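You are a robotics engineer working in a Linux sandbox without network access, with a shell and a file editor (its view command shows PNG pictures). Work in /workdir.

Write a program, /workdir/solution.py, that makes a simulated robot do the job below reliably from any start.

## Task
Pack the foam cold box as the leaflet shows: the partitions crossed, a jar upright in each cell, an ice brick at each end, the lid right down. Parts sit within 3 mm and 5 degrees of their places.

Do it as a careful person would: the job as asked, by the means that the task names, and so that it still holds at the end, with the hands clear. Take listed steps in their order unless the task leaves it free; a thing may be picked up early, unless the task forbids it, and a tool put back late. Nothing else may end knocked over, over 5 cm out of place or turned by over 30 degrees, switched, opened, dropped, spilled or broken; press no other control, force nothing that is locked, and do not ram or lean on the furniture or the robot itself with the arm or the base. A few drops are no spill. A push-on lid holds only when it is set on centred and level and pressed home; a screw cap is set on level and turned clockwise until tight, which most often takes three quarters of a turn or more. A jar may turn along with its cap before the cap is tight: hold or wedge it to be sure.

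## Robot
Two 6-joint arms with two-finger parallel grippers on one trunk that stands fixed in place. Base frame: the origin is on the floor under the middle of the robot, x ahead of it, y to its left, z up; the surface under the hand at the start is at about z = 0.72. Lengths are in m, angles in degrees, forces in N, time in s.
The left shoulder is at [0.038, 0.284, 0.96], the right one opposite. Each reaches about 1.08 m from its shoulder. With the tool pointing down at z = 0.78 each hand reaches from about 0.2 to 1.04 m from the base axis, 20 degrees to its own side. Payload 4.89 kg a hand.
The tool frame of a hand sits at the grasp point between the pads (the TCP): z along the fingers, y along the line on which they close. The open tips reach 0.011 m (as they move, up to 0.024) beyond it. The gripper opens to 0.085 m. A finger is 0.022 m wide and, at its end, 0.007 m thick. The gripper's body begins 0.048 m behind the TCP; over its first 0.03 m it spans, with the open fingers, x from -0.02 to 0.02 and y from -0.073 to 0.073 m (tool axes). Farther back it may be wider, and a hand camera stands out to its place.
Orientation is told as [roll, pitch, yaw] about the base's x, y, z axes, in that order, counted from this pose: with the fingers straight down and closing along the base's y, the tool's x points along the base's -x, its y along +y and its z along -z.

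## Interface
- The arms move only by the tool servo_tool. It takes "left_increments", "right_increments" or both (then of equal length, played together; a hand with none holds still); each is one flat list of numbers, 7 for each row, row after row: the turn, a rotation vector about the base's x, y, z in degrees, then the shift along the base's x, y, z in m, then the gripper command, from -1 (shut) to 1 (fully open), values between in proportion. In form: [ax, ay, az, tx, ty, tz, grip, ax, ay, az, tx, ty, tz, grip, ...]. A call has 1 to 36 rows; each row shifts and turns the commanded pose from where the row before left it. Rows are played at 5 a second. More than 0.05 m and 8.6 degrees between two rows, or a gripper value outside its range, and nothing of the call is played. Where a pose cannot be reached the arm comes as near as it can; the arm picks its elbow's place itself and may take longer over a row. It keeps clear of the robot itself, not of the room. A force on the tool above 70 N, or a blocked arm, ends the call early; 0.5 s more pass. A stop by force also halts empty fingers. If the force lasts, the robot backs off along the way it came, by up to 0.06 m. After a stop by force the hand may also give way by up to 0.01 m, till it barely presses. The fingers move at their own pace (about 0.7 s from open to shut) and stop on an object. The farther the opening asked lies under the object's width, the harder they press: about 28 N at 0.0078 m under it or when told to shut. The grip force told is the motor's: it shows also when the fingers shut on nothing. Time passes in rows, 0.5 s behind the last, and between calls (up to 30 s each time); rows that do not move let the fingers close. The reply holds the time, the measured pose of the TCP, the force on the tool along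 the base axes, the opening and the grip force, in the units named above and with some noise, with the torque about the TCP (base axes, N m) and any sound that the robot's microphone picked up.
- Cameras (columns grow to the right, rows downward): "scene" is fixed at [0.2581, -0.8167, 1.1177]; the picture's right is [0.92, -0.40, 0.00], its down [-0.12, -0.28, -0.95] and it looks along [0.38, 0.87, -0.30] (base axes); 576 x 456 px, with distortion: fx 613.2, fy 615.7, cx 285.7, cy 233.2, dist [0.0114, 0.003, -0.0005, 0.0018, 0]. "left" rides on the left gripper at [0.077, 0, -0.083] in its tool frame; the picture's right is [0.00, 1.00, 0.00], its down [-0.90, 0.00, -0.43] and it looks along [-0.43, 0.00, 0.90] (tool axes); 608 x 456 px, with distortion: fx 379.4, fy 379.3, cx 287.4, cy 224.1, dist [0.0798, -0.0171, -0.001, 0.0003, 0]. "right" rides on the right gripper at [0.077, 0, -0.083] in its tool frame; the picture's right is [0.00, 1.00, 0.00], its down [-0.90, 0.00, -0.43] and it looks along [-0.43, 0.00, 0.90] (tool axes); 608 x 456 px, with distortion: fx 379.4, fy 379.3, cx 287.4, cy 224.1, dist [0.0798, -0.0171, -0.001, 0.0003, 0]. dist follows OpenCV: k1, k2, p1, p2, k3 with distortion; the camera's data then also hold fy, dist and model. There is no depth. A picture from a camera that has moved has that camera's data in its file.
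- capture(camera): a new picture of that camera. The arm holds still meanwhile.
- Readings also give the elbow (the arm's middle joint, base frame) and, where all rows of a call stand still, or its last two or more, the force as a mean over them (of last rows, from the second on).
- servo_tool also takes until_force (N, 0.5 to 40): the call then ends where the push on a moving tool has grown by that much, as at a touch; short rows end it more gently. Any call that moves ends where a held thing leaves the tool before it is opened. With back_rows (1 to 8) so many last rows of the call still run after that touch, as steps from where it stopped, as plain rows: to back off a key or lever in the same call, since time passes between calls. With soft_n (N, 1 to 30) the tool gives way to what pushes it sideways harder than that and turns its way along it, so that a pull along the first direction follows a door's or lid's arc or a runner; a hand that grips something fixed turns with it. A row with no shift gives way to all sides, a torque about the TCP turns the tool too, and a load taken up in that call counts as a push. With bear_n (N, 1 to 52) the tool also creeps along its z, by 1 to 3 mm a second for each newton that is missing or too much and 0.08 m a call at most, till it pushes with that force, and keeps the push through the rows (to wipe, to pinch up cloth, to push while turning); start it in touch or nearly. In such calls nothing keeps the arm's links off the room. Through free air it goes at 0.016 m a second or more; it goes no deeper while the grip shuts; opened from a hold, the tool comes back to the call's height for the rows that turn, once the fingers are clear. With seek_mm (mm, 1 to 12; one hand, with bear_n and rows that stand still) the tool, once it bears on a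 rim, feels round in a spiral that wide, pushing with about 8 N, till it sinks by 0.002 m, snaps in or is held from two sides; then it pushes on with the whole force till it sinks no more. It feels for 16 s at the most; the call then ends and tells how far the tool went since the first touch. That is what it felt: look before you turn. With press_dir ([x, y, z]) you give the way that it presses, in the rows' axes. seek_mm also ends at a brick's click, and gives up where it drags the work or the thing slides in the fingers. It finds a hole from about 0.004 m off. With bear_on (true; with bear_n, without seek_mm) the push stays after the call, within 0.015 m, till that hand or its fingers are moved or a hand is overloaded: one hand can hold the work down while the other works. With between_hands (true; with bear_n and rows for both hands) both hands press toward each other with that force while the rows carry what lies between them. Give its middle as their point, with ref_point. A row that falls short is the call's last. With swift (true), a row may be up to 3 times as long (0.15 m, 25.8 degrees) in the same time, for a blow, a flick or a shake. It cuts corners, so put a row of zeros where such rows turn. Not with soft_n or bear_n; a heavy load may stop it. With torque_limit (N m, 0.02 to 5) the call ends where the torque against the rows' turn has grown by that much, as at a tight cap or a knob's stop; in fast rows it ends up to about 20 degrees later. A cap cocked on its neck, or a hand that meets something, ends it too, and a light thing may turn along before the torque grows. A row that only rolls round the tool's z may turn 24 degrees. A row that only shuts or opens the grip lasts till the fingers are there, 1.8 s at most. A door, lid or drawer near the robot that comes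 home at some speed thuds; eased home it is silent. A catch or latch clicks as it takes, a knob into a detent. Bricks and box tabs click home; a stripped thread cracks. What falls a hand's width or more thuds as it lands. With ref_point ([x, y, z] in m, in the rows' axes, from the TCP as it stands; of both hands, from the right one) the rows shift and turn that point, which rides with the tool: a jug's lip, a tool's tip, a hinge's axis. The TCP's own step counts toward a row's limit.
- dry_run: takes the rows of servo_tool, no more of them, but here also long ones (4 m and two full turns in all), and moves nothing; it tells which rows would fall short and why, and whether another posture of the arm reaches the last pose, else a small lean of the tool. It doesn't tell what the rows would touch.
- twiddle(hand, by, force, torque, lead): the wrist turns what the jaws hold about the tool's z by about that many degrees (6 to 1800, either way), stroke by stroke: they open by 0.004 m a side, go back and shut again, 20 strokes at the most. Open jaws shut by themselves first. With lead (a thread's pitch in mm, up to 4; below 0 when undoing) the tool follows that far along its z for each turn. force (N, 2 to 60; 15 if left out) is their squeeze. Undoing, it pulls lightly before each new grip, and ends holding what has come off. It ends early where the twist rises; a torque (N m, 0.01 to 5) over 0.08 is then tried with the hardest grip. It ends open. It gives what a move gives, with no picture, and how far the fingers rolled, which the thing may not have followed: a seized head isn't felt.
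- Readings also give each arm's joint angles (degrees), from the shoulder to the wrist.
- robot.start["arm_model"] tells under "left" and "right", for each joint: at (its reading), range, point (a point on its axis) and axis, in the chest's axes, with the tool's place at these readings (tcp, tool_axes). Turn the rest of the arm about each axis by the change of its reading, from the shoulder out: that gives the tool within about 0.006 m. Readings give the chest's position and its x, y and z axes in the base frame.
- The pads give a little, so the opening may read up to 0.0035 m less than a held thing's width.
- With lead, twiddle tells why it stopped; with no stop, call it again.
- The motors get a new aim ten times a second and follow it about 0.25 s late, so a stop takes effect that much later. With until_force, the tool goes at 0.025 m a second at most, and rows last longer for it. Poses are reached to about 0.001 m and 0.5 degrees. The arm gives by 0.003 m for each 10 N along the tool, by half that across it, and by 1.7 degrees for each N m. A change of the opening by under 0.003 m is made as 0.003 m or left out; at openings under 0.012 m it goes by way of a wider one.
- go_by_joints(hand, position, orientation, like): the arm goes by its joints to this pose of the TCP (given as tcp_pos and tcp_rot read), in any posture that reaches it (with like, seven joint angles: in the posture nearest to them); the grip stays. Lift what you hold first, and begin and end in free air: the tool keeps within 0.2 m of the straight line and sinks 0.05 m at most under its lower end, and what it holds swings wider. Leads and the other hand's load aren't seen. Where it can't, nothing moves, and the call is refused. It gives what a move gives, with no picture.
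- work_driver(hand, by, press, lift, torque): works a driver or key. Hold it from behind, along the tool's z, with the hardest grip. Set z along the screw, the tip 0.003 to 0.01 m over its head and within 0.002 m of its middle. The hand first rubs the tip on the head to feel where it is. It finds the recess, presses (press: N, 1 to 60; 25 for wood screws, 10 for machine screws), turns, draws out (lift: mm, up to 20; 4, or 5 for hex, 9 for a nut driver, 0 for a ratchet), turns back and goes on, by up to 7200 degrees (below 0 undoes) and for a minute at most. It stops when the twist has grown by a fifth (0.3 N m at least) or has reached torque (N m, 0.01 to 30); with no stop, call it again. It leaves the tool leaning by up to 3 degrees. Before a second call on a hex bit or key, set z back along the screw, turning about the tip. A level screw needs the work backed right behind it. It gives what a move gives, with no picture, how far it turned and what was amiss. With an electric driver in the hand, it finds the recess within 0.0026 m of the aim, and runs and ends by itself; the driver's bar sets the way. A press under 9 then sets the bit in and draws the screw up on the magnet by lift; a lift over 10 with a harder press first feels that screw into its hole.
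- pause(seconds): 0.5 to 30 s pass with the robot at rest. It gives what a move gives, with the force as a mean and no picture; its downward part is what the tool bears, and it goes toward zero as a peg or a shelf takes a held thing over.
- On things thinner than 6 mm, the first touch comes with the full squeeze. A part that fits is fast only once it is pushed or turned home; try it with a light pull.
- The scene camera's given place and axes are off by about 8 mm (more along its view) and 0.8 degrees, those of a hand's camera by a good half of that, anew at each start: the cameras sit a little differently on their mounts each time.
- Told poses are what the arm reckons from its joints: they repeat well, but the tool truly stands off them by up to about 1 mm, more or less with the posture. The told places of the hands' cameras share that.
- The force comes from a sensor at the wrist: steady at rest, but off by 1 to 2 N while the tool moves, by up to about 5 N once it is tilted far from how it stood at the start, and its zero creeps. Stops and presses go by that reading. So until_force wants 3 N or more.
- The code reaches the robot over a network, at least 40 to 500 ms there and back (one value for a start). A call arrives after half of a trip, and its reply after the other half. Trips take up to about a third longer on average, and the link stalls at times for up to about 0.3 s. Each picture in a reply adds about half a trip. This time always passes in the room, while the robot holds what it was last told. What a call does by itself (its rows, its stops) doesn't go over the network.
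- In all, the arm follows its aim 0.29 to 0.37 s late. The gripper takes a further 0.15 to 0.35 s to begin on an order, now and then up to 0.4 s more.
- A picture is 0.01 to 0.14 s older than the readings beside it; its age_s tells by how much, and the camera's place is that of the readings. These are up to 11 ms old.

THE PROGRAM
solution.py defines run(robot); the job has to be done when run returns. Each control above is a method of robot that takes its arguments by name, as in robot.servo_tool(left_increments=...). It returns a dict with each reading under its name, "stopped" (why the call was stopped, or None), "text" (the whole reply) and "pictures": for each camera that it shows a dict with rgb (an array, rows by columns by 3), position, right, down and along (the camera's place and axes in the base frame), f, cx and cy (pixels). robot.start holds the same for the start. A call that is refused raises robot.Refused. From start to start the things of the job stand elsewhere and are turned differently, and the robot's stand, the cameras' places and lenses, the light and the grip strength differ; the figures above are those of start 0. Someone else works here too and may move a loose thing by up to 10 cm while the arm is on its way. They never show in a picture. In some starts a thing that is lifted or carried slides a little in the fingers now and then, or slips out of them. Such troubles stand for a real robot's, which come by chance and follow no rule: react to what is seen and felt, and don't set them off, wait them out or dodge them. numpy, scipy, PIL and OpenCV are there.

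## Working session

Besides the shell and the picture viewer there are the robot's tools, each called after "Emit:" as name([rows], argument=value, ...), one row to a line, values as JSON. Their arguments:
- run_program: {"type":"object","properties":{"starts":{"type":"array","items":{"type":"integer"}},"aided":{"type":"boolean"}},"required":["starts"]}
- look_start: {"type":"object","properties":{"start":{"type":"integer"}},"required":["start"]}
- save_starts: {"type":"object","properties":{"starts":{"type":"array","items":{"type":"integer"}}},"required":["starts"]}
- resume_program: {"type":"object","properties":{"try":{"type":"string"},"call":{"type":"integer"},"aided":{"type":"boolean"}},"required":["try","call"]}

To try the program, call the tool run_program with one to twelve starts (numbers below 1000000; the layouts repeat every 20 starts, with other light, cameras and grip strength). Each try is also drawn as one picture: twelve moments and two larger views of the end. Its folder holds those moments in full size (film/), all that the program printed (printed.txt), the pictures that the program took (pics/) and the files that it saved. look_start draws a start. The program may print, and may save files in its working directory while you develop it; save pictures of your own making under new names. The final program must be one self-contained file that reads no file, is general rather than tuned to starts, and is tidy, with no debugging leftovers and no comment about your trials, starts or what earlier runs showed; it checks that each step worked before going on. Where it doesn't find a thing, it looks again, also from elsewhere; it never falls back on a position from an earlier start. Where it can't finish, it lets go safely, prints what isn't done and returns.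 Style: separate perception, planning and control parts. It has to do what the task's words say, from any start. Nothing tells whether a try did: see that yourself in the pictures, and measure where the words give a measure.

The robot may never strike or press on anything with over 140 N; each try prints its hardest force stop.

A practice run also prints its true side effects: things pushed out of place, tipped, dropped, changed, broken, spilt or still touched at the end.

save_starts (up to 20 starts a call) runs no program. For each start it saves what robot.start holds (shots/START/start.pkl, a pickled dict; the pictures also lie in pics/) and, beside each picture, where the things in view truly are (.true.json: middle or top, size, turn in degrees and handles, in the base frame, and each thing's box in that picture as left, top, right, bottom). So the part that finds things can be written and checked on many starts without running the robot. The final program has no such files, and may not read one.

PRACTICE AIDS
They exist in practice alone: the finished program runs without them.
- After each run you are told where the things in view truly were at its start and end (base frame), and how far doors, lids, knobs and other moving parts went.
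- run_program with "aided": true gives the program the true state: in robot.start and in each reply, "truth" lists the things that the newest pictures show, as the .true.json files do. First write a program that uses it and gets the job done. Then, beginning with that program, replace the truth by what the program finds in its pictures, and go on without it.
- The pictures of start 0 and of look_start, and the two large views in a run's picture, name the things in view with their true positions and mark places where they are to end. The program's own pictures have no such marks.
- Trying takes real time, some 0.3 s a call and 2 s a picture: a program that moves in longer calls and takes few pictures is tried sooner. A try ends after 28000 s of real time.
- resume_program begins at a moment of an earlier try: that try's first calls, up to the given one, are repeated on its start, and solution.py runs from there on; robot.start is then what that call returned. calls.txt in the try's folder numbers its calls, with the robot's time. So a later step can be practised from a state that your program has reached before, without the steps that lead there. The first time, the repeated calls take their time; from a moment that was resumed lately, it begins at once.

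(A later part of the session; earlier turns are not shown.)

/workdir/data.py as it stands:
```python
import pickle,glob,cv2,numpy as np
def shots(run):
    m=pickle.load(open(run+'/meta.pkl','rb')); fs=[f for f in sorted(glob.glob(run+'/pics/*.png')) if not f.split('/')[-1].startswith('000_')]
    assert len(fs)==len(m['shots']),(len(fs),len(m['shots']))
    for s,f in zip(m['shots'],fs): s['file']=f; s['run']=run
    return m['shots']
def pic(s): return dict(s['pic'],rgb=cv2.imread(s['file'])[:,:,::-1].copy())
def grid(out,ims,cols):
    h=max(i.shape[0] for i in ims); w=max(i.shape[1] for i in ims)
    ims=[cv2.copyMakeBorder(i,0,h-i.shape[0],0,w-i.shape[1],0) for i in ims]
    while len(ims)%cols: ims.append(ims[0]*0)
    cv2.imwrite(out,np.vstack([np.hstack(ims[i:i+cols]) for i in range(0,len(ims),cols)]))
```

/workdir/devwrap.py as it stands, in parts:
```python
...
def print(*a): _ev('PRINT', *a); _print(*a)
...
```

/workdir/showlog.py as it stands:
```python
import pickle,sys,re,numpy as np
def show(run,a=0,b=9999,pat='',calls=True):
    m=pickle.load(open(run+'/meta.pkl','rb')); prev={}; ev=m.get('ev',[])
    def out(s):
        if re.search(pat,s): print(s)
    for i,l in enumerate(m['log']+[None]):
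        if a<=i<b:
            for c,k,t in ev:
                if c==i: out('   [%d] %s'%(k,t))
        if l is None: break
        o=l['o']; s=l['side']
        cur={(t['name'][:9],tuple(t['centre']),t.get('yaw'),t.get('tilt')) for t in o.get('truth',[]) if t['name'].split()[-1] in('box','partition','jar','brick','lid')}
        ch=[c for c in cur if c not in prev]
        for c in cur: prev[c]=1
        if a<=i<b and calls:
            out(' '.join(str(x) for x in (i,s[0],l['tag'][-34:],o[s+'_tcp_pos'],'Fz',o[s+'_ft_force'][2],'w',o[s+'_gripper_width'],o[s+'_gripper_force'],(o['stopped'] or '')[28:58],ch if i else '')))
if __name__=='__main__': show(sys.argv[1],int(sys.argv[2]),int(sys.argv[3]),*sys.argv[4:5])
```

View /workdir/tmp/a.png

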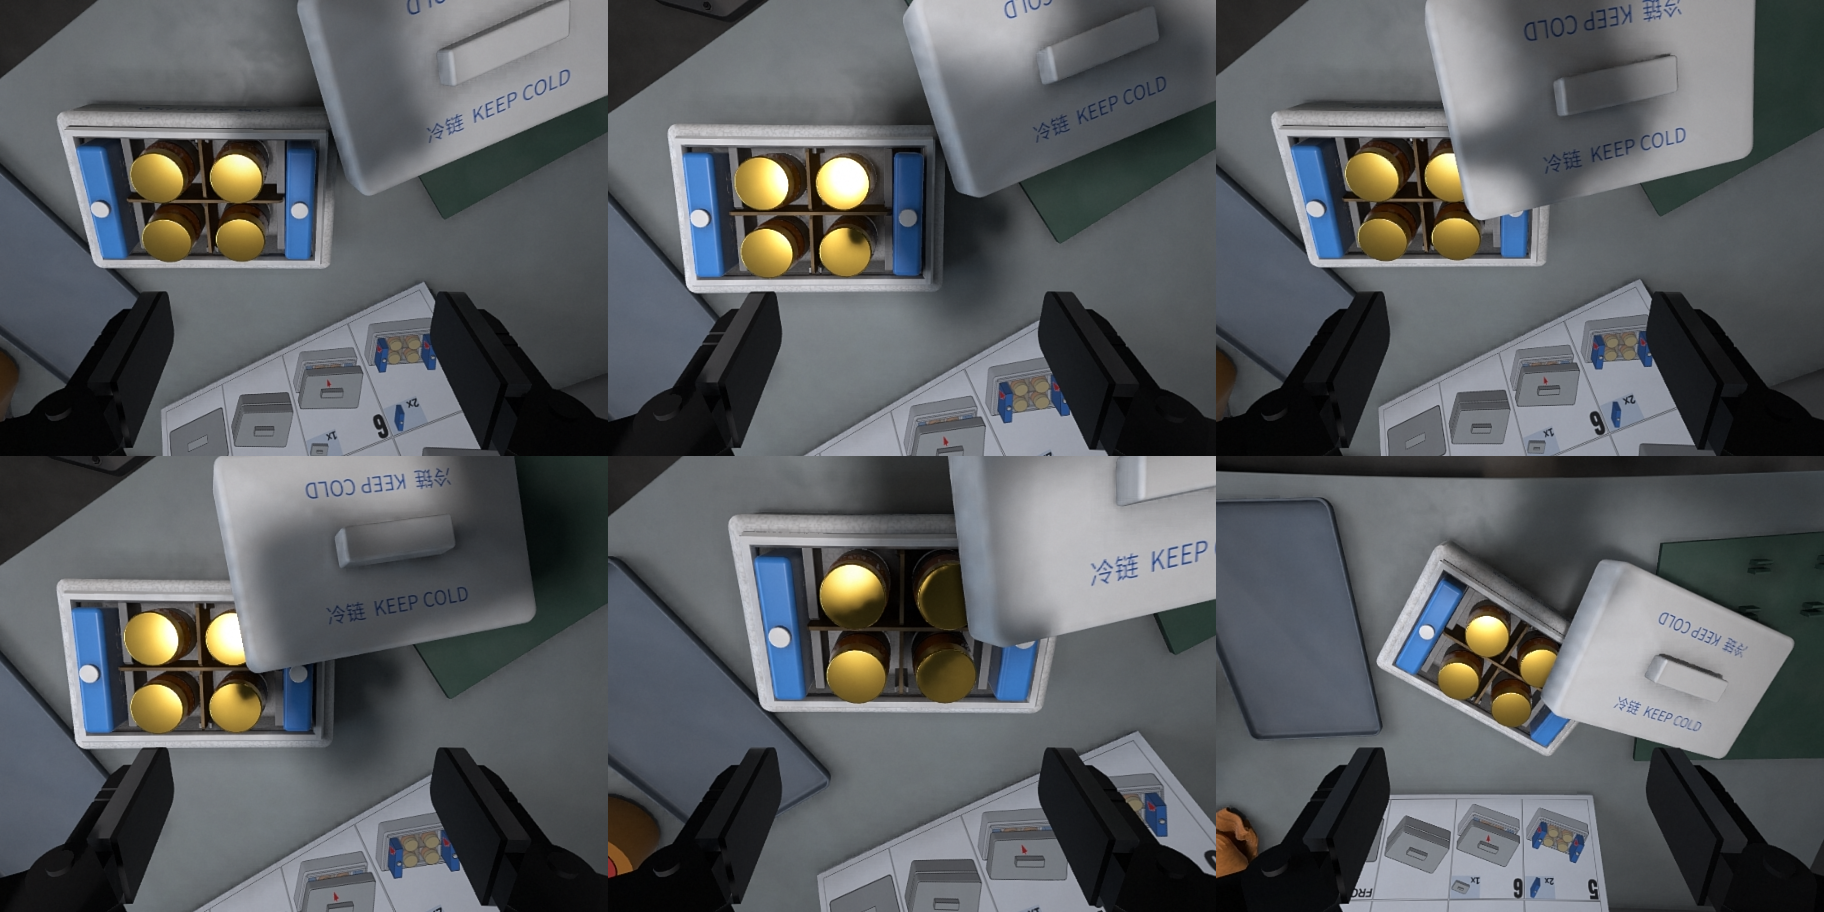

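```bash
cd /workdir && python3 showlog.py runs/020_start46 66 135 '^(?!.*(dry|packed|consensus))' | cut -c1-230
```

```text
   [34] spot look_into_box box v0.84 s0.87 w0.84 err [1.0, 0.1, 0.3, -0.2]
66 r look_into_box/look_from/move/play [0.6511, 0.1345, 0.9432] Fz 0.9 w 0.0852 0.0  []
   [35] spot look_into_box box v0.86 s0.87 w0.85 err [0.7, 0.2, 0.5, -0.2]
67 r take/measure/look_from/move/play [0.6108, -0.2003, 0.9038] Fz 0.6 w 0.0852 0.1  []
   [36] spot take/measure jar v1.00 s0.93 w0.91 err [0.1, -1.0, 0.1, 0.0]
68 r take/grasp/move/play [0.6156, -0.2018, 0.8799] Fz 0.9 w 0.0665 0.0  []
69 r take/grasp/move/play [0.6156, -0.2019, 0.8437] Fz 0.7 w 0.0665 0.1  []
   [37] refine grasp jar v1.00 s0.96 w0.96 err [-0.1, -1.3, 0.1, 0.0]
70 r take/grasp/move/play [0.6156, -0.2018, 0.8389] Fz 0.7 w 0.0665 0.0  []
71 r take/grasp/feel_toward/lower/play [0.6154, -0.2019, 0.7991] Fz 0.8 w 0.0665 0.1  []
72 r rasp/shut_on/set_opening/rest/play [0.6153, -0.2018, 0.7992] Fz 1.0 w 0.0468 35.0  [('crab roe ', (0.616, -0.201, 0.76), -88.0, 0)]
73 r take/rise/move/play [0.6151, -0.2021, 0.8989] Fz -2.4 w 0.0468 34.4  [('crab roe ', (0.616, -0.201, 0.86), -88.0, 0)]
   [37] PRINT Setback-dropper jar insert/move/play/servo_tool 4 15
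74 r insert/move/play [0.7298, 0.0658, 0.8991] Fz 0.0 w 0.0 27.9  [('crab roe ', (0.698, -0.199, 0.76), -88.0, 0), ('long part', (0.7, 0.11, 0.759), -93.0, 0), ('blue ice ', (0.808, -0.194, 0.759), -88.0, 0), ('crab roe ', (0.733,
75 r rt/move/check_load/holds/rest/play [0.7298, 0.0658, 0.8991] Fz 0.1 w 0.0 28.7  []
   [37] PRINT Setback: the jar slipped out of the fingers.
76 r o_box/find_box/look_from/move/play [0.6875, 0.1003, 0.9831] Fz -0.1 w 0.0852 0.1  []
   [38] spot look_into_box/find_box box v0.98 s0.85 w0.77 err [0.6, 0.6, -0.0, 0.1]
77 r look_into_box/look_from/move/play [0.6496, 0.0775, 0.9432] Fz 2.0 w 0.0852 0.0  []
   [39] spot look_into_box box v0.85 s0.86 w0.82 err [0.9, 0.6, 0.3, 0.1]
78 r look_into_box/look_from/move/play [0.653, 0.1463, 0.9432] Fz 1.2 w 0.0852 0.0  []
   [40] spot look_into_box box v0.85 s0.88 w0.88 err [0.8, 0.6, 0.5, 0.1]
   [40] fallen empty_out/fit_fallen jar m123 s0.36 [ 0.651 -0.039  0.744] tilt 91 ('err', array([ 1., -2., -1.]), 90)
79 r take/measure/look_from/move/play [0.691, -0.1147, 0.9043] Fz 0.7 w 0.0852 0.1  []
   [41] spot take/measure jar v1.00 s0.86 w0.85 err [-0.0, -0.9, -0.2, 0.0]
80 r take/grasp/move/play [0.6954, -0.1159, 0.8801] Fz 0.6 w 0.066 0.0  []
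81 r take/grasp/move/play [0.6957, -0.1158, 0.8435] Fz 0.9 w 0.066 0.1  []
   [42] refine grasp jar v1.00 s0.82 w0.77 err [0.0, -1.5, 0.0, 0.0]
82 r take/grasp/move/play [0.6959, -0.116, 0.8387] Fz 0.8 w 0.066 0.0  []
83 r take/grasp/feel_toward/lower/play [0.6959, -0.1163, 0.7988] Fz 0.6 w 0.066 0.0  []
84 r rasp/shut_on/set_opening/rest/play [0.6958, -0.1164, 0.799] Fz 0.6 w 0.0468 34.3  [('crab roe ', (0.696, -0.116, 0.76), -89.0, 0)]
85 r take/rise/move/play [0.6955, -0.1165, 0.8987] Fz -2.2 w 0.0468 34.4  [('crab roe ', (0.696, -0.116, 0.86), -89.0, 0)]
86 r insert/move/play [0.7289, 0.0735, 0.8986] Fz -2.0 w 0.0468 34.4  [('crab roe ', (0.729, 0.074, 0.86), -91.0, 0)]
   [43] held jar v0.62 s0.97 w0.94 err [-0.8, -1.1, 0.6, 0.0] tilt 0.2
   [43] spot insert/track_box box v0.49 s0.87 w0.87 err None
87 r insert/move/play [0.7298, 0.0734, 0.8939] Fz -1.9 w 0.0468 34.4  [('crab roe ', (0.73, 0.075, 0.855), -91.0, 0)]
88 r insert/set_down/lower/play [0.7301, 0.0741, 0.8089] Fz -0.7 w 0.0468 34.4 d): the force on the tool chan [('crab roe ', (0.73, 0.075, 0.77), -91.0, 0)]
89 r nsert/let_go/set_opening/rest/play [0.7301, 0.0741, 0.809] Fz 0.8 w 0.0569 0.1  []
   [44] clings False
90 r /find_box/look_from/rise/move/play [0.7297, 0.074, 0.8798] Fz -0.1 w 0.0569 0.0  []
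91 r o_box/find_box/look_from/move/play [0.6871, 0.1097, 0.9828] Fz -0.4 w 0.0852 0.1  []
   [45] spot look_into_box/find_box box v0.98 s0.83 w0.72 err [0.5, 0.9, -0.1, 0.2]
92 r look_into_box/look_from/move/play [0.6504, 0.0776, 0.9433] Fz 1.3 w 0.0852 0.1  []
   [46] spot look_into_box box v0.81 s0.86 w0.82 err [0.8, 0.7, 0.3, 0.1]
93 r look_into_box/look_from/move/play [0.6535, 0.1457, 0.9431] Fz 1.1 w 0.0852 0.1  []
   [47] spot look_into_box box v0.79 s0.87 w0.85 err [0.7, 0.7, 0.5, 0.2]
   [47] fallen empty_out/fit_fallen jar m160 s0.40 [ 0.652 -0.04   0.743] tilt 91 ('err', array([ 2., -3., -2.]), 90)
94 r take/measure/look_from/move/play [0.6934, -0.1984, 0.9043] Fz 1.1 w 0.0852 0.0  []
   [48] spot take/measure jar v1.00 s0.91 w0.88 err [-0.1, -1.1, -0.2, 0.0]
95 r take/grasp/move/play [0.6969, -0.2002, 0.8805] Fz 1.2 w 0.0665 0.0  []
96 r take/grasp/move/play [0.6972, -0.2001, 0.8437] Fz 0.8 w 0.0665 0.1  []
   [49] refine grasp jar v1.00 s0.88 w0.86 err [-0.0, -1.2, -0.2, 0.0]
97 r take/grasp/move/play [0.6972, -0.2002, 0.8385] Fz 0.5 w 0.0665 0.1  []
98 r take/grasp/feel_toward/lower/play [0.6976, -0.2, 0.7988] Fz 0.6 w 0.0665 0.0  []
99 r rasp/shut_on/set_opening/rest/play [0.6976, -0.2, 0.7988] Fz 0.3 w 0.0468 35.1  []
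100 r take/rise/move/play [0.6973, -0.1998, 0.8995] Fz -2.6 w 0.0468 34.6  [('crab roe ', (0.698, -0.199, 0.86), -88.0, 0)]
101 r insert/move/play [0.6707, 0.1459, 0.8995] Fz -1.8 w 0.0468 34.7  [('crab roe ', (0.671, 0.147, 0.86), -91.0, 0)]
   [50] held jar v0.63 s0.98 w0.98 err [-0.9, -1.4, 1.5, 0.0] tilt 0.3
   [50] spot insert/track_box box v0.58 s0.66 w0.51 err None
102 r insert/move/play [0.6718, 0.1462, 0.8947] Fz -1.5 w 0.0468 35.0  [('crab roe ', (0.672, 0.147, 0.856), -91.0, 0)]
103 r insert/set_down/lower/play [0.6721, 0.1465, 0.809] Fz 0.7 w 0.0468 34.6 d): the force on the tool chan [('crab roe ', (0.672, 0.147, 0.77), -91.0, 0), ('foam cold', (0.7, 0.111, 0.755), -93.0, 0)]
104 r nsert/let_go/set_opening/rest/play [0.6721, 0.1465, 0.809] Fz 0.3 w 0.0569 0.2  []
   [51] clings False
105 r /find_box/look_from/rise/move/play [0.6721, 0.1463, 0.8803] Fz 0.0 w 0.0569 0.0  []
106 r o_box/find_box/look_from/move/play [0.6875, 0.1098, 0.9832] Fz -0.2 w 0.0852 0.0  []
   [52] spot look_into_box/find_box box v0.97 s0.83 w0.73 err [1.9, 0.7, -0.1, 0.1]
107 r look_into_box/look_from/move/play [0.6503, 0.0771, 0.9434] Fz 1.2 w 0.0852 0.0  []
   [53] spot look_into_box box v0.78 s0.84 w0.79 err [1.6, 0.6, 0.2, 0.1]
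108 r look_into_box/look_from/move/play [0.6533, 0.1452, 0.943] Fz 1.4 w 0.0852 0.0  []
   [54] spot look_into_box box v0.80 s0.86 w0.84 err [1.7, 0.9, 0.4, 0.2]
   [54] fallen empty_out/fit_fallen jar m141 s0.53 [ 0.651 -0.039  0.743] tilt 89 ('err', array([ 1., -2., -2.]), 90)
109 r ghtings/survey/look_from/move/play [0.5873, -0.3003, 1.0968] Fz 0.2 w 0.0852 0.0  []
   [55] fallen take/sightings/seek_fallen/fit_fallen jar m219 s0.39 [ 0.649 -0.037  0.746] tilt 89 ('err', array([-1., -0.,  1.]), 90)
110 r fallen/examine/look_from/move/play [0.6305, -0.0759, 0.9147] Fz 0.9 w 0.0852 0.0  []
111 r fallen/examine/look_from/move/play [0.7344, -0.0469, 0.8835] Fz -0.5 w 0.0852 0.0  []
112 r fallen/examine/look_from/move/play [0.7342, -0.0469, 0.8833] Fz -0.7 w 0.0852 0.1  []
113 r fallen/examine/look_from/move/play [0.6303, 0.0011, 0.9149] Fz 0.2 w 0.0852 0.1  []
   [58] fallen take/sightings/seek_fallen/examine/fit_fallen jar m1069 s0.57 [ 0.65  -0.038  0.744] tilt 89 ('err', array([-0., -1., -1.]), 90)
   [58] pickup none
114 r eek_fallen/stand_up/drag/move/play [0.6529, -0.0378, 0.8799] Fz 0.6 w 0.0 28.4  []
115 r ek_fallen/stand_up/drag/lower/play [0.6535, -0.0375, 0.7941] Fz 1.2 w 0.0 28.0 d): the force on the tool chan [('crab roe ', (0.651, -0.037, 0.745), 87.0, 90)]
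116 r ek_fallen/stand_up/drag/lower/play [0.6492, -0.065, 0.794] Fz -0.4 w 0.0 28.1  [('crab roe ', (0.672, 0.148, 0.77), -91.0, 0)]
117 r allen/stand_up/drag/rise/move/play [0.6492, -0.0652, 0.8796] Fz -0.4 w 0.0 27.9  []
118 r and_up/examine/look_from/move/play [0.6277, -0.104, 0.9129] Fz 0.4 w 0.0847 0.1  []
119 r and_up/examine/look_from/move/play [0.737, -0.073, 0.8804] Fz -1.2 w 0.0847 0.1  []
120 r and_up/examine/look_from/move/play [0.7371, -0.0731, 0.8808] Fz -0.9 w 0.0847 0.0  []
121 r and_up/examine/look_from/move/play [0.6277, -0.0269, 0.9135] Fz -0.2 w 0.0847 0.1  []
   [61] fallen take/sightings/seek_fallen/stand_up/examine/fit_fallen jar m886 s0.51 [ 0.65  -0.037  0.745] tilt 88 ('err', array([-1., -0.,  0.]), 90)
   [61] pickup none
122 r ghtings/survey/look_from/move/play [0.7467, -0.2998, 1.0965] Fz 0.0 w 0.0847 0.0  []
   [62] fallen take/sightings/seek_fallen/fit_fallen jar m270 s0.34 [ 0.968 -0.316  0.775] tilt 144 ('err', array([ 317., -279.,   30.]), 90)
123 r ghtings/survey/look_from/move/play [0.647, -0.0198, 1.0963] Fz 0.3 w 0.0847 0.2  []
   [63] fallen take/sightings/seek_fallen/fit_fallen jar m303 s0.41 [ 0.651 -0.039  0.742] tilt 92 ('err', array([ 0., -2., -3.]), 90)
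124 r fallen/examine/look_from/move/play [0.6333, -0.0784, 0.911] Fz 0.6 w 0.0847 0.1  []
125 r fallen/examine/look_from/move/play [0.7355, -0.0487, 0.8799] Fz -1.0 w 0.0847 0.1  []
126 r fallen/examine/look_from/move/play [0.7356, -0.0485, 0.8794] Fz -0.3 w 0.0847 0.1  []
127 r fallen/examine/look_from/move/play [0.6331, -0.0013, 0.9106] Fz -0.3 w 0.0847 0.1  []
   [66] fallen take/sightings/seek_fallen/examine/fit_fallen jar m1003 s0.54 [ 0.65  -0.037  0.744] tilt 89 ('err', array([-1., -0., -1.]), 90)
   [66] pickup none
128 r eek_fallen/stand_up/drag/move/play [0.6562, -0.0388, 0.8792] Fz 0.6 w 0.0 28.0  []
129 r ek_fallen/stand_up/drag/lower/play [0.6562, -0.0385, 0.7937] Fz 0.3 w 0.0 28.8 d): the force on the tool chan [('crab roe ', (0.651, -0.036, 0.745), 87.0, 90)]
130 r ek_fallen/stand_up/drag/lower/play [0.652, -0.0663, 0.7938] Fz 0.2 w 0.0 28.5  []
131 r allen/stand_up/drag/rise/move/play [0.652, -0.066, 0.8802] Fz -0.5 w 0.0 28.0  []
132 r and_up/examine/look_from/move/play [0.6291, -0.104, 0.9132] Fz 0.2 w 0.0847 0.0  []
133 r and_up/examine/look_from/move/play [0.738, -0.073, 0.8804] Fz -1.4 w 0.0847 0.0  []
134 r and_up/examine/look_from/move/play [0.7379, -0.073, 0.8804] Fz -0.6 w 0.0847 0.0  []
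```

```bash
cd /workdir && python3 -c "
from data import *
S=shots('runs/020_start46')
grid('tmp/a.png',[cv2.imread(S[k]['file']) for k in (55,56,57,58)],2)
for t in S[57]['truth']: print(t['name'],t['centre'],t['yaw'],t['tilt'])
"; cat t29.py
```

```text
foam cold box [0.7, 0.111, 0.755] -93.0 0
short partition [0.7, 0.11, 0.759] 177.0 0
long partition [0.7, 0.11, 0.759] -93.0 0
crab roe jar [0.73, 0.075, 0.77] -91.0 0
crab roe jar [0.672, 0.147, 0.77] -91.0 0
crab roe jar [0.733, 0.142, 0.77] -91.0 0
crab roe jar [0.65, -0.037, 0.745] 87.0 90
blue ice brick [0.806, -0.114, 0.759] -88.0 0
blue ice brick [0.808, -0.194, 0.759] -88.0 0
foam lid [0.73, 0.435, 0.759] -88.0 0
jar tray [0.722, -0.156, 0.727] -88.0 0
cold box leaflet [1.008, -0.013, 0.853] -96.0 0
red tape gun [0.703, -0.336, 0.749] 2.0 0
partition rack [0.672, 0.434, 0.732] -88.0 0
new waybill label [0.645, -0.465, 0.795] -90.0 0
label feeder [0.671, -0.465, 0.757] -90.0 0
import glob,pickle,sys,time,re
from fal import cases,tpose,mkview,draw,grid,overlay
import fal
import solution as S
from solution import *
M={s.name:s for s in (BOX,LID,JAR,BRICK,SHORT_CARD,LONG_CARD)}
ims=[]
for c in cases():
    f='tmp/pose_%s_%d.pkl'%(c['run'],c['k'])
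    if not glob.glob(f) or not re.search(sys.argv[1],f): continue
    pose=pickle.load(open(f,'rb')); sh=M[c['shape'].name]; sc=[(M[a.name],p) for a,p in c['scene'] if a.name!=sh.name or np.linalg.norm(apply(p,sh.middle)-apply(pose,sh.middle))>.02]
    ob=cloud(sc,.004)[0]; out='%s %d %s tilt %.0f self %.4f'%(c['run'],c['k'],sh.name,tilt_of(pose),clearance(sh,pose,ob))
    for m in (.001,-.002):
        G=list(itertools.islice(pickups(sh,pose,ob,[],m),80)); out+=' | %d'%len(G)
        for o in (-1,1):
            H=[(i,g,handovers(sh,g,o)) for i,g in enumerate(G[:30])]; H=[h for h in H if h[2] is not None]
            if H: i,g,h=H[0]; out+=' #%d lean %.0f sl %.0f w%.3f/%.3f h%d'%(i,180-tilt_of(pose@g.tool),g.slant,g.width,g.opening,len(h))
        if G: break
    print(out,flush=True)
    if len(sys.argv)>2: ims+=[overlay(mkview(s,s['mount']),c['shape'],pose)[60:400,100:500] for s in c['Q']]
if ims: grid('tmp/a.png',ims[:12],3)
```

View /workdir/tmp/a.png

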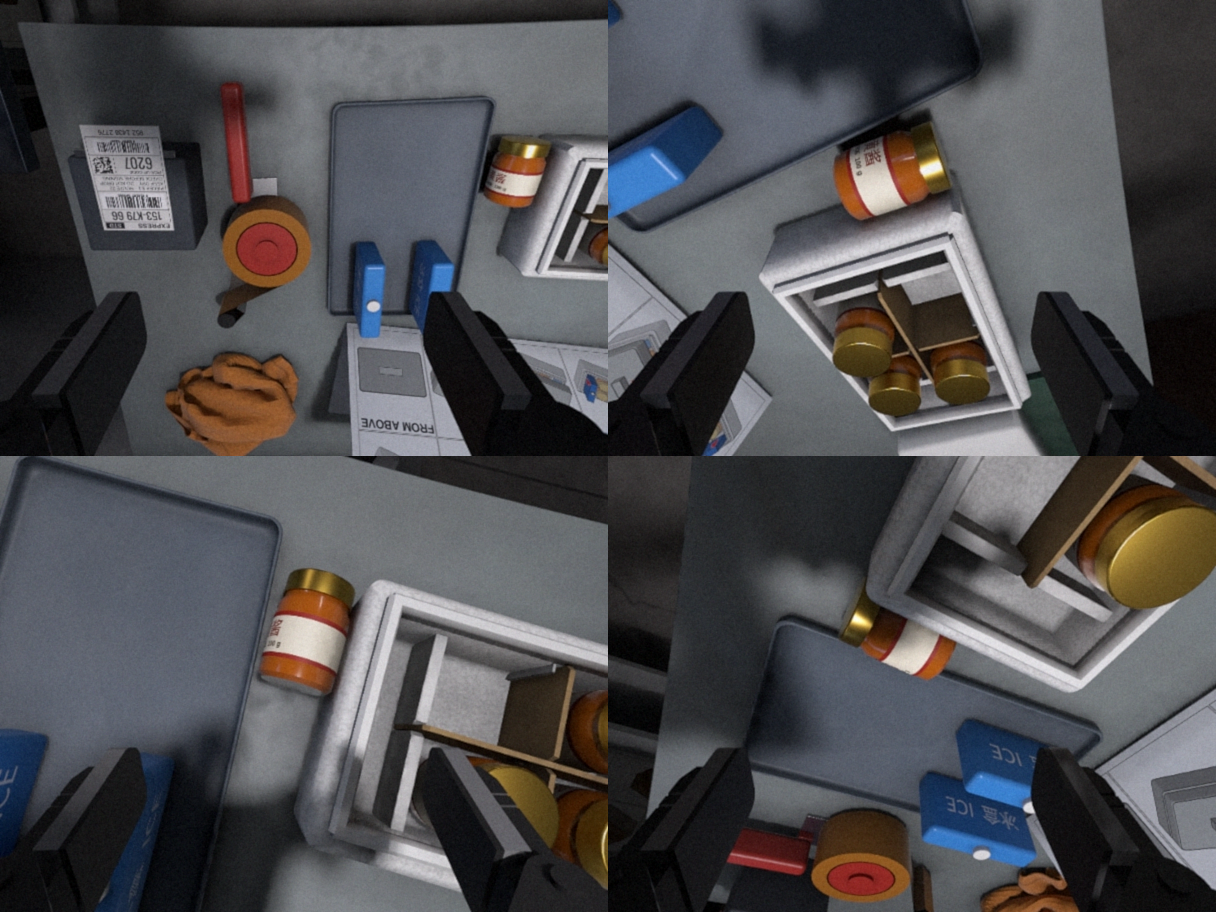

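```bash
cd /workdir && python3 showlog.py runs/020_start48 243 330 '^(?!.*(dry|packed|consensus|look_into))' | cut -c1-230
```

```text
   [110] PRINT Setback: the lid slipped out of the fingers.
243 l ar_box/measure/look_from/move/play [0.7255, 0.0476, 1.0359] Fz 0.0 w 0.0852 0.1  []
244 l ar_box/measure/look_from/move/play [0.7763, 0.0493, 1.027] Fz 0.0 w 0.0852 0.1  []
245 l ar_box/measure/look_from/move/play [0.7762, 0.0492, 1.0267] Fz 0.0 w 0.0852 0.0  []
   [112] lid clear_box/measure 2 False 6
246 l o_box/find_box/look_from/move/play [0.7099, -0.0456, 0.9829] Fz 0.5 w 0.0852 0.0  []
249 l ghtings/survey/look_from/move/play [0.7478, 0.3003, 1.096] Fz -0.1 w 0.0852 0.1  []
   [116] lid close_box/take/sightings/seek_fallen 1 (array([0.729, 0.319, 0.768]), np.float64(5.4), (array([ 0.7, -0.5,  1.3]), np.float64(-0.4))) 6
250 l x/take/measure/look_from/move/play [0.7086, 0.3225, 1.0043] Fz 0.8 w 0.0852 0.2  []
251 l x/take/measure/look_from/move/play [0.808, 0.3077, 0.9895] Fz 0.0 w 0.0852 0.1  []
252 l x/take/measure/look_from/move/play [0.8075, 0.3077, 0.9892] Fz 0.0 w 0.0852 0.1  []
   [118] lid close_box/take/measure 2 (array([0.729, 0.32 , 0.768]), np.float64(5.8), (array([ 0.7, -0.3,  1.2]), np.float64(-0.4))) 6
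253 l close_box/take/grasp/move/play [0.7399, 0.3187, 0.8793] Fz 0.6 w 0.0396 0.1  []
254 l close_box/take/grasp/move/play [0.7369, 0.3192, 0.851] Fz 0.8 w 0.0396 0.0  []
   [119] refine grasp lid v0.51 s0.88 w0.87 err [-0.7, 2.4, 0.9, -0.3]
255 l close_box/take/grasp/move/play [0.7361, 0.3182, 0.8458] Fz 0.8 w 0.0396 0.1  []
256 l /take/grasp/feel_toward/lower/play [0.7328, 0.3196, 0.806] Fz 0.5 w 0.0396 0.0  []
257 l rasp/shut_on/set_opening/rest/play [0.7329, 0.3197, 0.8064] Fz 1.2 w 0.022 7.4  [('foam lid', (0.729, 0.32, 0.768), 81.0, 7)]
258 l close_box/take/rise/move/play [0.7326, 0.3198, 0.8997] Fz -1.0 w 0.0212 4.6  [('foam lid', (0.728, 0.32, 0.861), 81.0, 7)]
259 l close_box/move/play [0.7233, 0.3211, 0.8925] Fz 0.4 w 0.0212 3.9  [('foam lid', (0.723, 0.32, 0.853), 81.0, 1)]
260 l close_box/move/play [0.7229, -0.0436, 0.9323] Fz 0.0 w 0.0212 3.7  [('foam lid', (0.722, -0.044, 0.893), 91.0, 1)]
261 r ox/box_unmoved/look_from/move/play [0.7259, -0.2698, 1.0184] Fz -0.8 w 0.0852 0.0  [('foam lid', (0.723, -0.044, 0.893), 91.0, 1)]
   [120] refine box_unmoved box v0.34 s0.56 w0.53 err [1.5, 0.5, -0.0, 0.1]
262 l close_box/move/play [0.7231, -0.0435, 0.8925] Fz 0.2 w 0.0208 3.7  [('foam lid', (0.723, -0.044, 0.853), 91.0, 1)]
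263 l close_box/lower/play [0.7228, -0.0438, 0.8599] Fz 0.6 w 0.0208 3.9  [('foam lid', (0.723, -0.044, 0.821), 91.0, 1)]
264 l e_box/let_go/set_opening/rest/play [0.7228, -0.0438, 0.8599] Fz 0.4 w 0.0396 0.1  [('foam lid', (0.727, -0.045, 0.816), 91.0, 3)]
265 l lose_box/push_home/press/move/play [0.7228, -0.0443, 0.8996] Fz 0.1 w 0.0396 0.0  []
266 l h_home/press/set_opening/rest/play [0.7228, -0.0443, 0.8996] Fz 0.3 w 0.0 30.5  []
267 l ose_box/push_home/press/lower/play [0.7233, -0.0446, 0.8578] Fz 9.0 w 0.0 30.9 ): the force on the tool chang [('blue ice ', (0.724, -0.136, 0.769), -89.0, 0), ('foam lid', (0.728, -0.045, 0.81), 90.0, 3)]
268 l lose_box/push_home/press/move/play [0.7234, -0.0447, 0.8722] Fz 0.2 w 0.0 30.7  [('foam lid', (0.728, -0.045, 0.816), 90.0, 3)]
269 l lose_box/push_home/press/move/play [0.7222, -0.045, 0.8763] Fz 0.2 w 0.0 31.2  []
270 l lose_box/push_home/press/rest/play [0.7222, -0.045, 0.8762] Fz 0.4 w 0.0 30.5  []
271 l ose_box/push_home/press/lower/play [0.7217, -0.0447, 0.8705] Fz 2.2 w 0.0 30.6 : the force on the tool change []
   [120] press 25 0.8475
272 l lose_box/push_home/press/move/play [0.7222, -0.0448, 0.9003] Fz 0.2 w 0.0 31.1  []
273 l ose_box/push_home/press/lower/play [0.7227, -0.0454, 0.8545] Fz 28.8 w 0.0 31.1  [('foam lid', (0.73, -0.045, 0.809), 90.0, 2), ('crab roe ', (0.694, -0.081, 0.77), -93.0, 0), ('crab roe ', (0.692, -0.011, 0.77), -93.0, 0)]
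274 l lose_box/push_home/press/move/play [0.7224, -0.0449, 0.8599] Fz 6.4 w 0.0 30.5  [('foam lid', (0.729, -0.045, 0.81), 90.0, 3), ('long part', (0.722, -0.047, 0.759), -89.0, 0)]
275 l lose_box/push_home/press/move/play [0.7222, -0.0448, 0.8594] Fz 7.5 w 0.0 30.3  []
276 l lose_box/push_home/press/rest/play [0.7223, -0.0448, 0.8592] Fz 7.7 w 0.0 30.2  []
277 l ose_box/push_home/press/lower/play [0.7226, -0.0449, 0.8604] Fz 5.3 w 0.0 30.6 : the force on the tool change [('foam lid', (0.729, -0.045, 0.811), 90.0, 3)]
   [120] press 40 0.8374
   [120] PRINT Setback: the lid is not right down.
278 l make_safe/rise/move/play [0.7219, -0.0448, 0.8784] Fz -0.1 w 0.0 30.7  []
279 l make_safe/rise/move/play [0.7223, -0.0448, 0.8803] Fz 0.3 w 0.0 30.3  [('foam lid', (0.729, -0.045, 0.816), 90.0, 3)]
280 r clear_box/use/park/move/play [0.4493, -0.4193, 1.0494] Fz -0.6 w 0.0852 0.1  []
281 l ar_box/measure/look_from/move/play [0.7258, 0.0474, 1.0346] Fz 0.3 w 0.0852 0.0  []
282 l ar_box/measure/look_from/move/play [0.7769, 0.0483, 1.0271] Fz 0.3 w 0.0852 0.0  []
283 l ar_box/measure/look_from/move/play [0.7773, 0.0494, 1.0271] Fz 0.2 w 0.0852 0.1  []
   [122] lid clear_box/measure 2 (array([ 0.728, -0.045,  0.816]), np.float64(2.9), (array([-0.6,  0.4,  0.4]), np.float64(0.1))) 3
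284 l ar_box/measure/look_from/move/play [0.7071, -0.0446, 1.0525] Fz 0.1 w 0.0852 0.0  []
285 l ar_box/measure/look_from/move/play [0.7385, -0.0446, 1.0473] Fz 0.6 w 0.0852 0.0  []
286 l ar_box/measure/look_from/move/play [0.7392, -0.0434, 1.0461] Fz 0.2 w 0.0852 0.0  []
   [124] lid clear_box/measure 2 (array([ 0.729, -0.045,  0.817]), np.float64(2.9), (array([-0.3,  0.3,  0.6]), np.float64(0.1))) 3
287 l clear_box/grasp/move/play [0.7327, -0.0447, 0.9004] Fz 0.6 w 0.0408 0.0  []
288 l clear_box/grasp/move/play [0.7327, -0.0447, 0.9005] Fz 0.4 w 0.0408 0.1  []
   [125] refine grasp lid v0.51 s0.74 w0.73 err [0.5, 2.0, 0.3, 0.3]
289 l clear_box/grasp/move/play [0.7329, -0.0445, 0.8953] Fz 0.6 w 0.0408 0.0  []
290 l r_box/grasp/feel_toward/lower/play [0.7305, -0.0441, 0.8557] Fz 0.5 w 0.0408 0.1  []
291 l rasp/shut_on/set_opening/rest/play [0.7309, -0.044, 0.8554] Fz 0.5 w 0.0228 10.5  [('crab roe ', (0.69, -0.011, 0.77), -93.0, 0), ('foam cold', (0.718, -0.046, 0.755), -89.0, 0), ('foam lid', (0.728, -0.045, 0.816), 91.0, 3)
292 l clear_box/put_back/rise/move/play [0.7303, -0.0442, 0.8977] Fz -0.3 w 0.0212 5.1  [('crab roe ', (0.751, -0.08, 0.77), -96.0, 0), ('crab roe ', (0.75, -0.01, 0.77), 176.0, 0), ('long part', (0.718, -0.047, 0.759), -89.0, 1),
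293 l clear_box/put_back/move/play [0.8253, 0.3281, 0.9009] Fz -0.1 w 0.0208 4.0  [('foam lid', (0.823, 0.326, 0.862), 86.0, 4)]
294 l clear_box/put_back/lower/play [0.8253, 0.328, 0.7986] Fz -0.2 w 0.0212 4.6 ): the force on the tool chang [('foam lid', (0.824, 0.326, 0.761), 86.0, 3)]
295 l _back/let_go/set_opening/rest/play [0.8253, 0.328, 0.7987] Fz 0.4 w 0.04 0.1  [('foam lid', (0.825, 0.326, 0.758), 86.0, 4)]
296 l /find_box/look_from/rise/move/play [0.8251, 0.3277, 0.8802] Fz 0.0 w 0.04 0.0  []
297 l o_box/find_box/look_from/move/play [0.7095, -0.046, 0.9837] Fz 0.3 w 0.0852 0.1  []
300 l reseat/move/play [0.6904, -0.0111, 0.8808] Fz 0.7 w 0.0564 0.0  []
301 l reseat/lower/play [0.6903, -0.0111, 0.8104] Fz 0.6 w 0.0564 0.2  []
302 l seat/shut_on/set_opening/rest/play [0.6903, -0.0112, 0.8105] Fz 0.7 w 0.0468 37.7  [('crab roe ', (0.69, -0.012, 0.77), -93.0, 0)]
303 l reseat/move/play [0.6894, -0.0104, 0.8148] Fz -1.5 w 0.0468 37.7  [('crab roe ', (0.689, -0.011, 0.774), -93.0, 0)]
304 l reseat/move/play [0.6857, -0.0118, 0.8156] Fz -1.8 w 0.0468 38.3  [('crab roe ', (0.685, -0.012, 0.775), -93.0, 0)]
305 l reseat/set_down/lower/play [0.6859, -0.0117, 0.8105] Fz -1.4 w 0.0468 37.6 : the force on the tool change [('crab roe ', (0.685, -0.012, 0.77), -93.0, 0)]
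306 l eseat/let_go/set_opening/rest/play [0.6859, -0.0117, 0.8106] Fz 0.6 w 0.0564 0.1  []
   [129] clings False
307 l x/measure/look_from/rise/move/play [0.6856, -0.0117, 0.8796] Fz -0.3 w 0.0564 0.0  []
308 l ar_box/measure/look_from/move/play [0.7219, 0.0466, 1.0352] Fz 0.1 w 0.0852 0.0  []
309 l ar_box/measure/look_from/move/play [0.7747, 0.0472, 1.0268] Fz 0.2 w 0.0852 0.1  []
310 l ar_box/measure/look_from/move/play [0.7746, 0.048, 1.0259] Fz 0.2 w 0.0852 0.1  []
   [131] lid clear_box/measure 2 False 4
311 l o_box/find_box/look_from/move/play [0.7049, -0.0458, 0.9828] Fz 0.4 w 0.0852 0.1  []
314 l reseat/move/play [0.6911, -0.0806, 0.8805] Fz 0.5 w 0.0564 0.1  []
315 l reseat/lower/play [0.6915, -0.081, 0.8106] Fz 1.0 w 0.0564 0.1  []
316 l seat/shut_on/set_opening/rest/play [0.6911, -0.081, 0.8101] Fz 1.0 w 0.0468 37.4  [('crab roe ', (0.691, -0.081, 0.77), -94.0, 0)]
317 l reseat/move/play [0.691, -0.0807, 0.8146] Fz -1.8 w 0.0468 36.9  [('crab roe ', (0.691, -0.081, 0.774), -94.0, 0)]
318 l reseat/move/play [0.687, -0.0809, 0.8148] Fz -1.8 w 0.0468 37.4  [('crab roe ', (0.687, -0.081, 0.775), -93.0, 0)]
319 l reseat/set_down/lower/play [0.6871, -0.0811, 0.81] Fz -1.2 w 0.0468 37.3 : the force on the tool change [('crab roe ', (0.687, -0.081, 0.77), -93.0, 0)]
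320 l eseat/let_go/set_opening/rest/play [0.687, -0.0811, 0.81] Fz 0.4 w 0.0564 0.0  []
   [135] clings False
321 l x/measure/look_from/rise/move/play [0.6871, -0.0811, 0.8796] Fz -0.2 w 0.0564 0.1  []
322 l ar_box/measure/look_from/move/play [0.7221, 0.0474, 1.035] Fz 0.2 w 0.0852 0.1  []
323 l ar_box/measure/look_from/move/play [0.7743, 0.0481, 1.0271] Fz 0.0 w 0.0852 0.0  []
324 l ar_box/measure/look_from/move/play [0.7742, 0.048, 1.026] Fz 0.2 w 0.0852 0.1  []
   [137] lid clear_box/measure 2 False 4
325 l o_box/find_box/look_from/move/play [0.7058, -0.0452, 0.9833] Fz 0.1 w 0.0852 0.2  []
328 l reseat/move/play [0.7211, 0.0464, 0.8803] Fz 0.4 w 0.036 0.1  []
329 l reseat/lower/play [0.7211, 0.046, 0.8132] Fz 1.3 w 0.036 0.2 ): the force on the tool chang []
```

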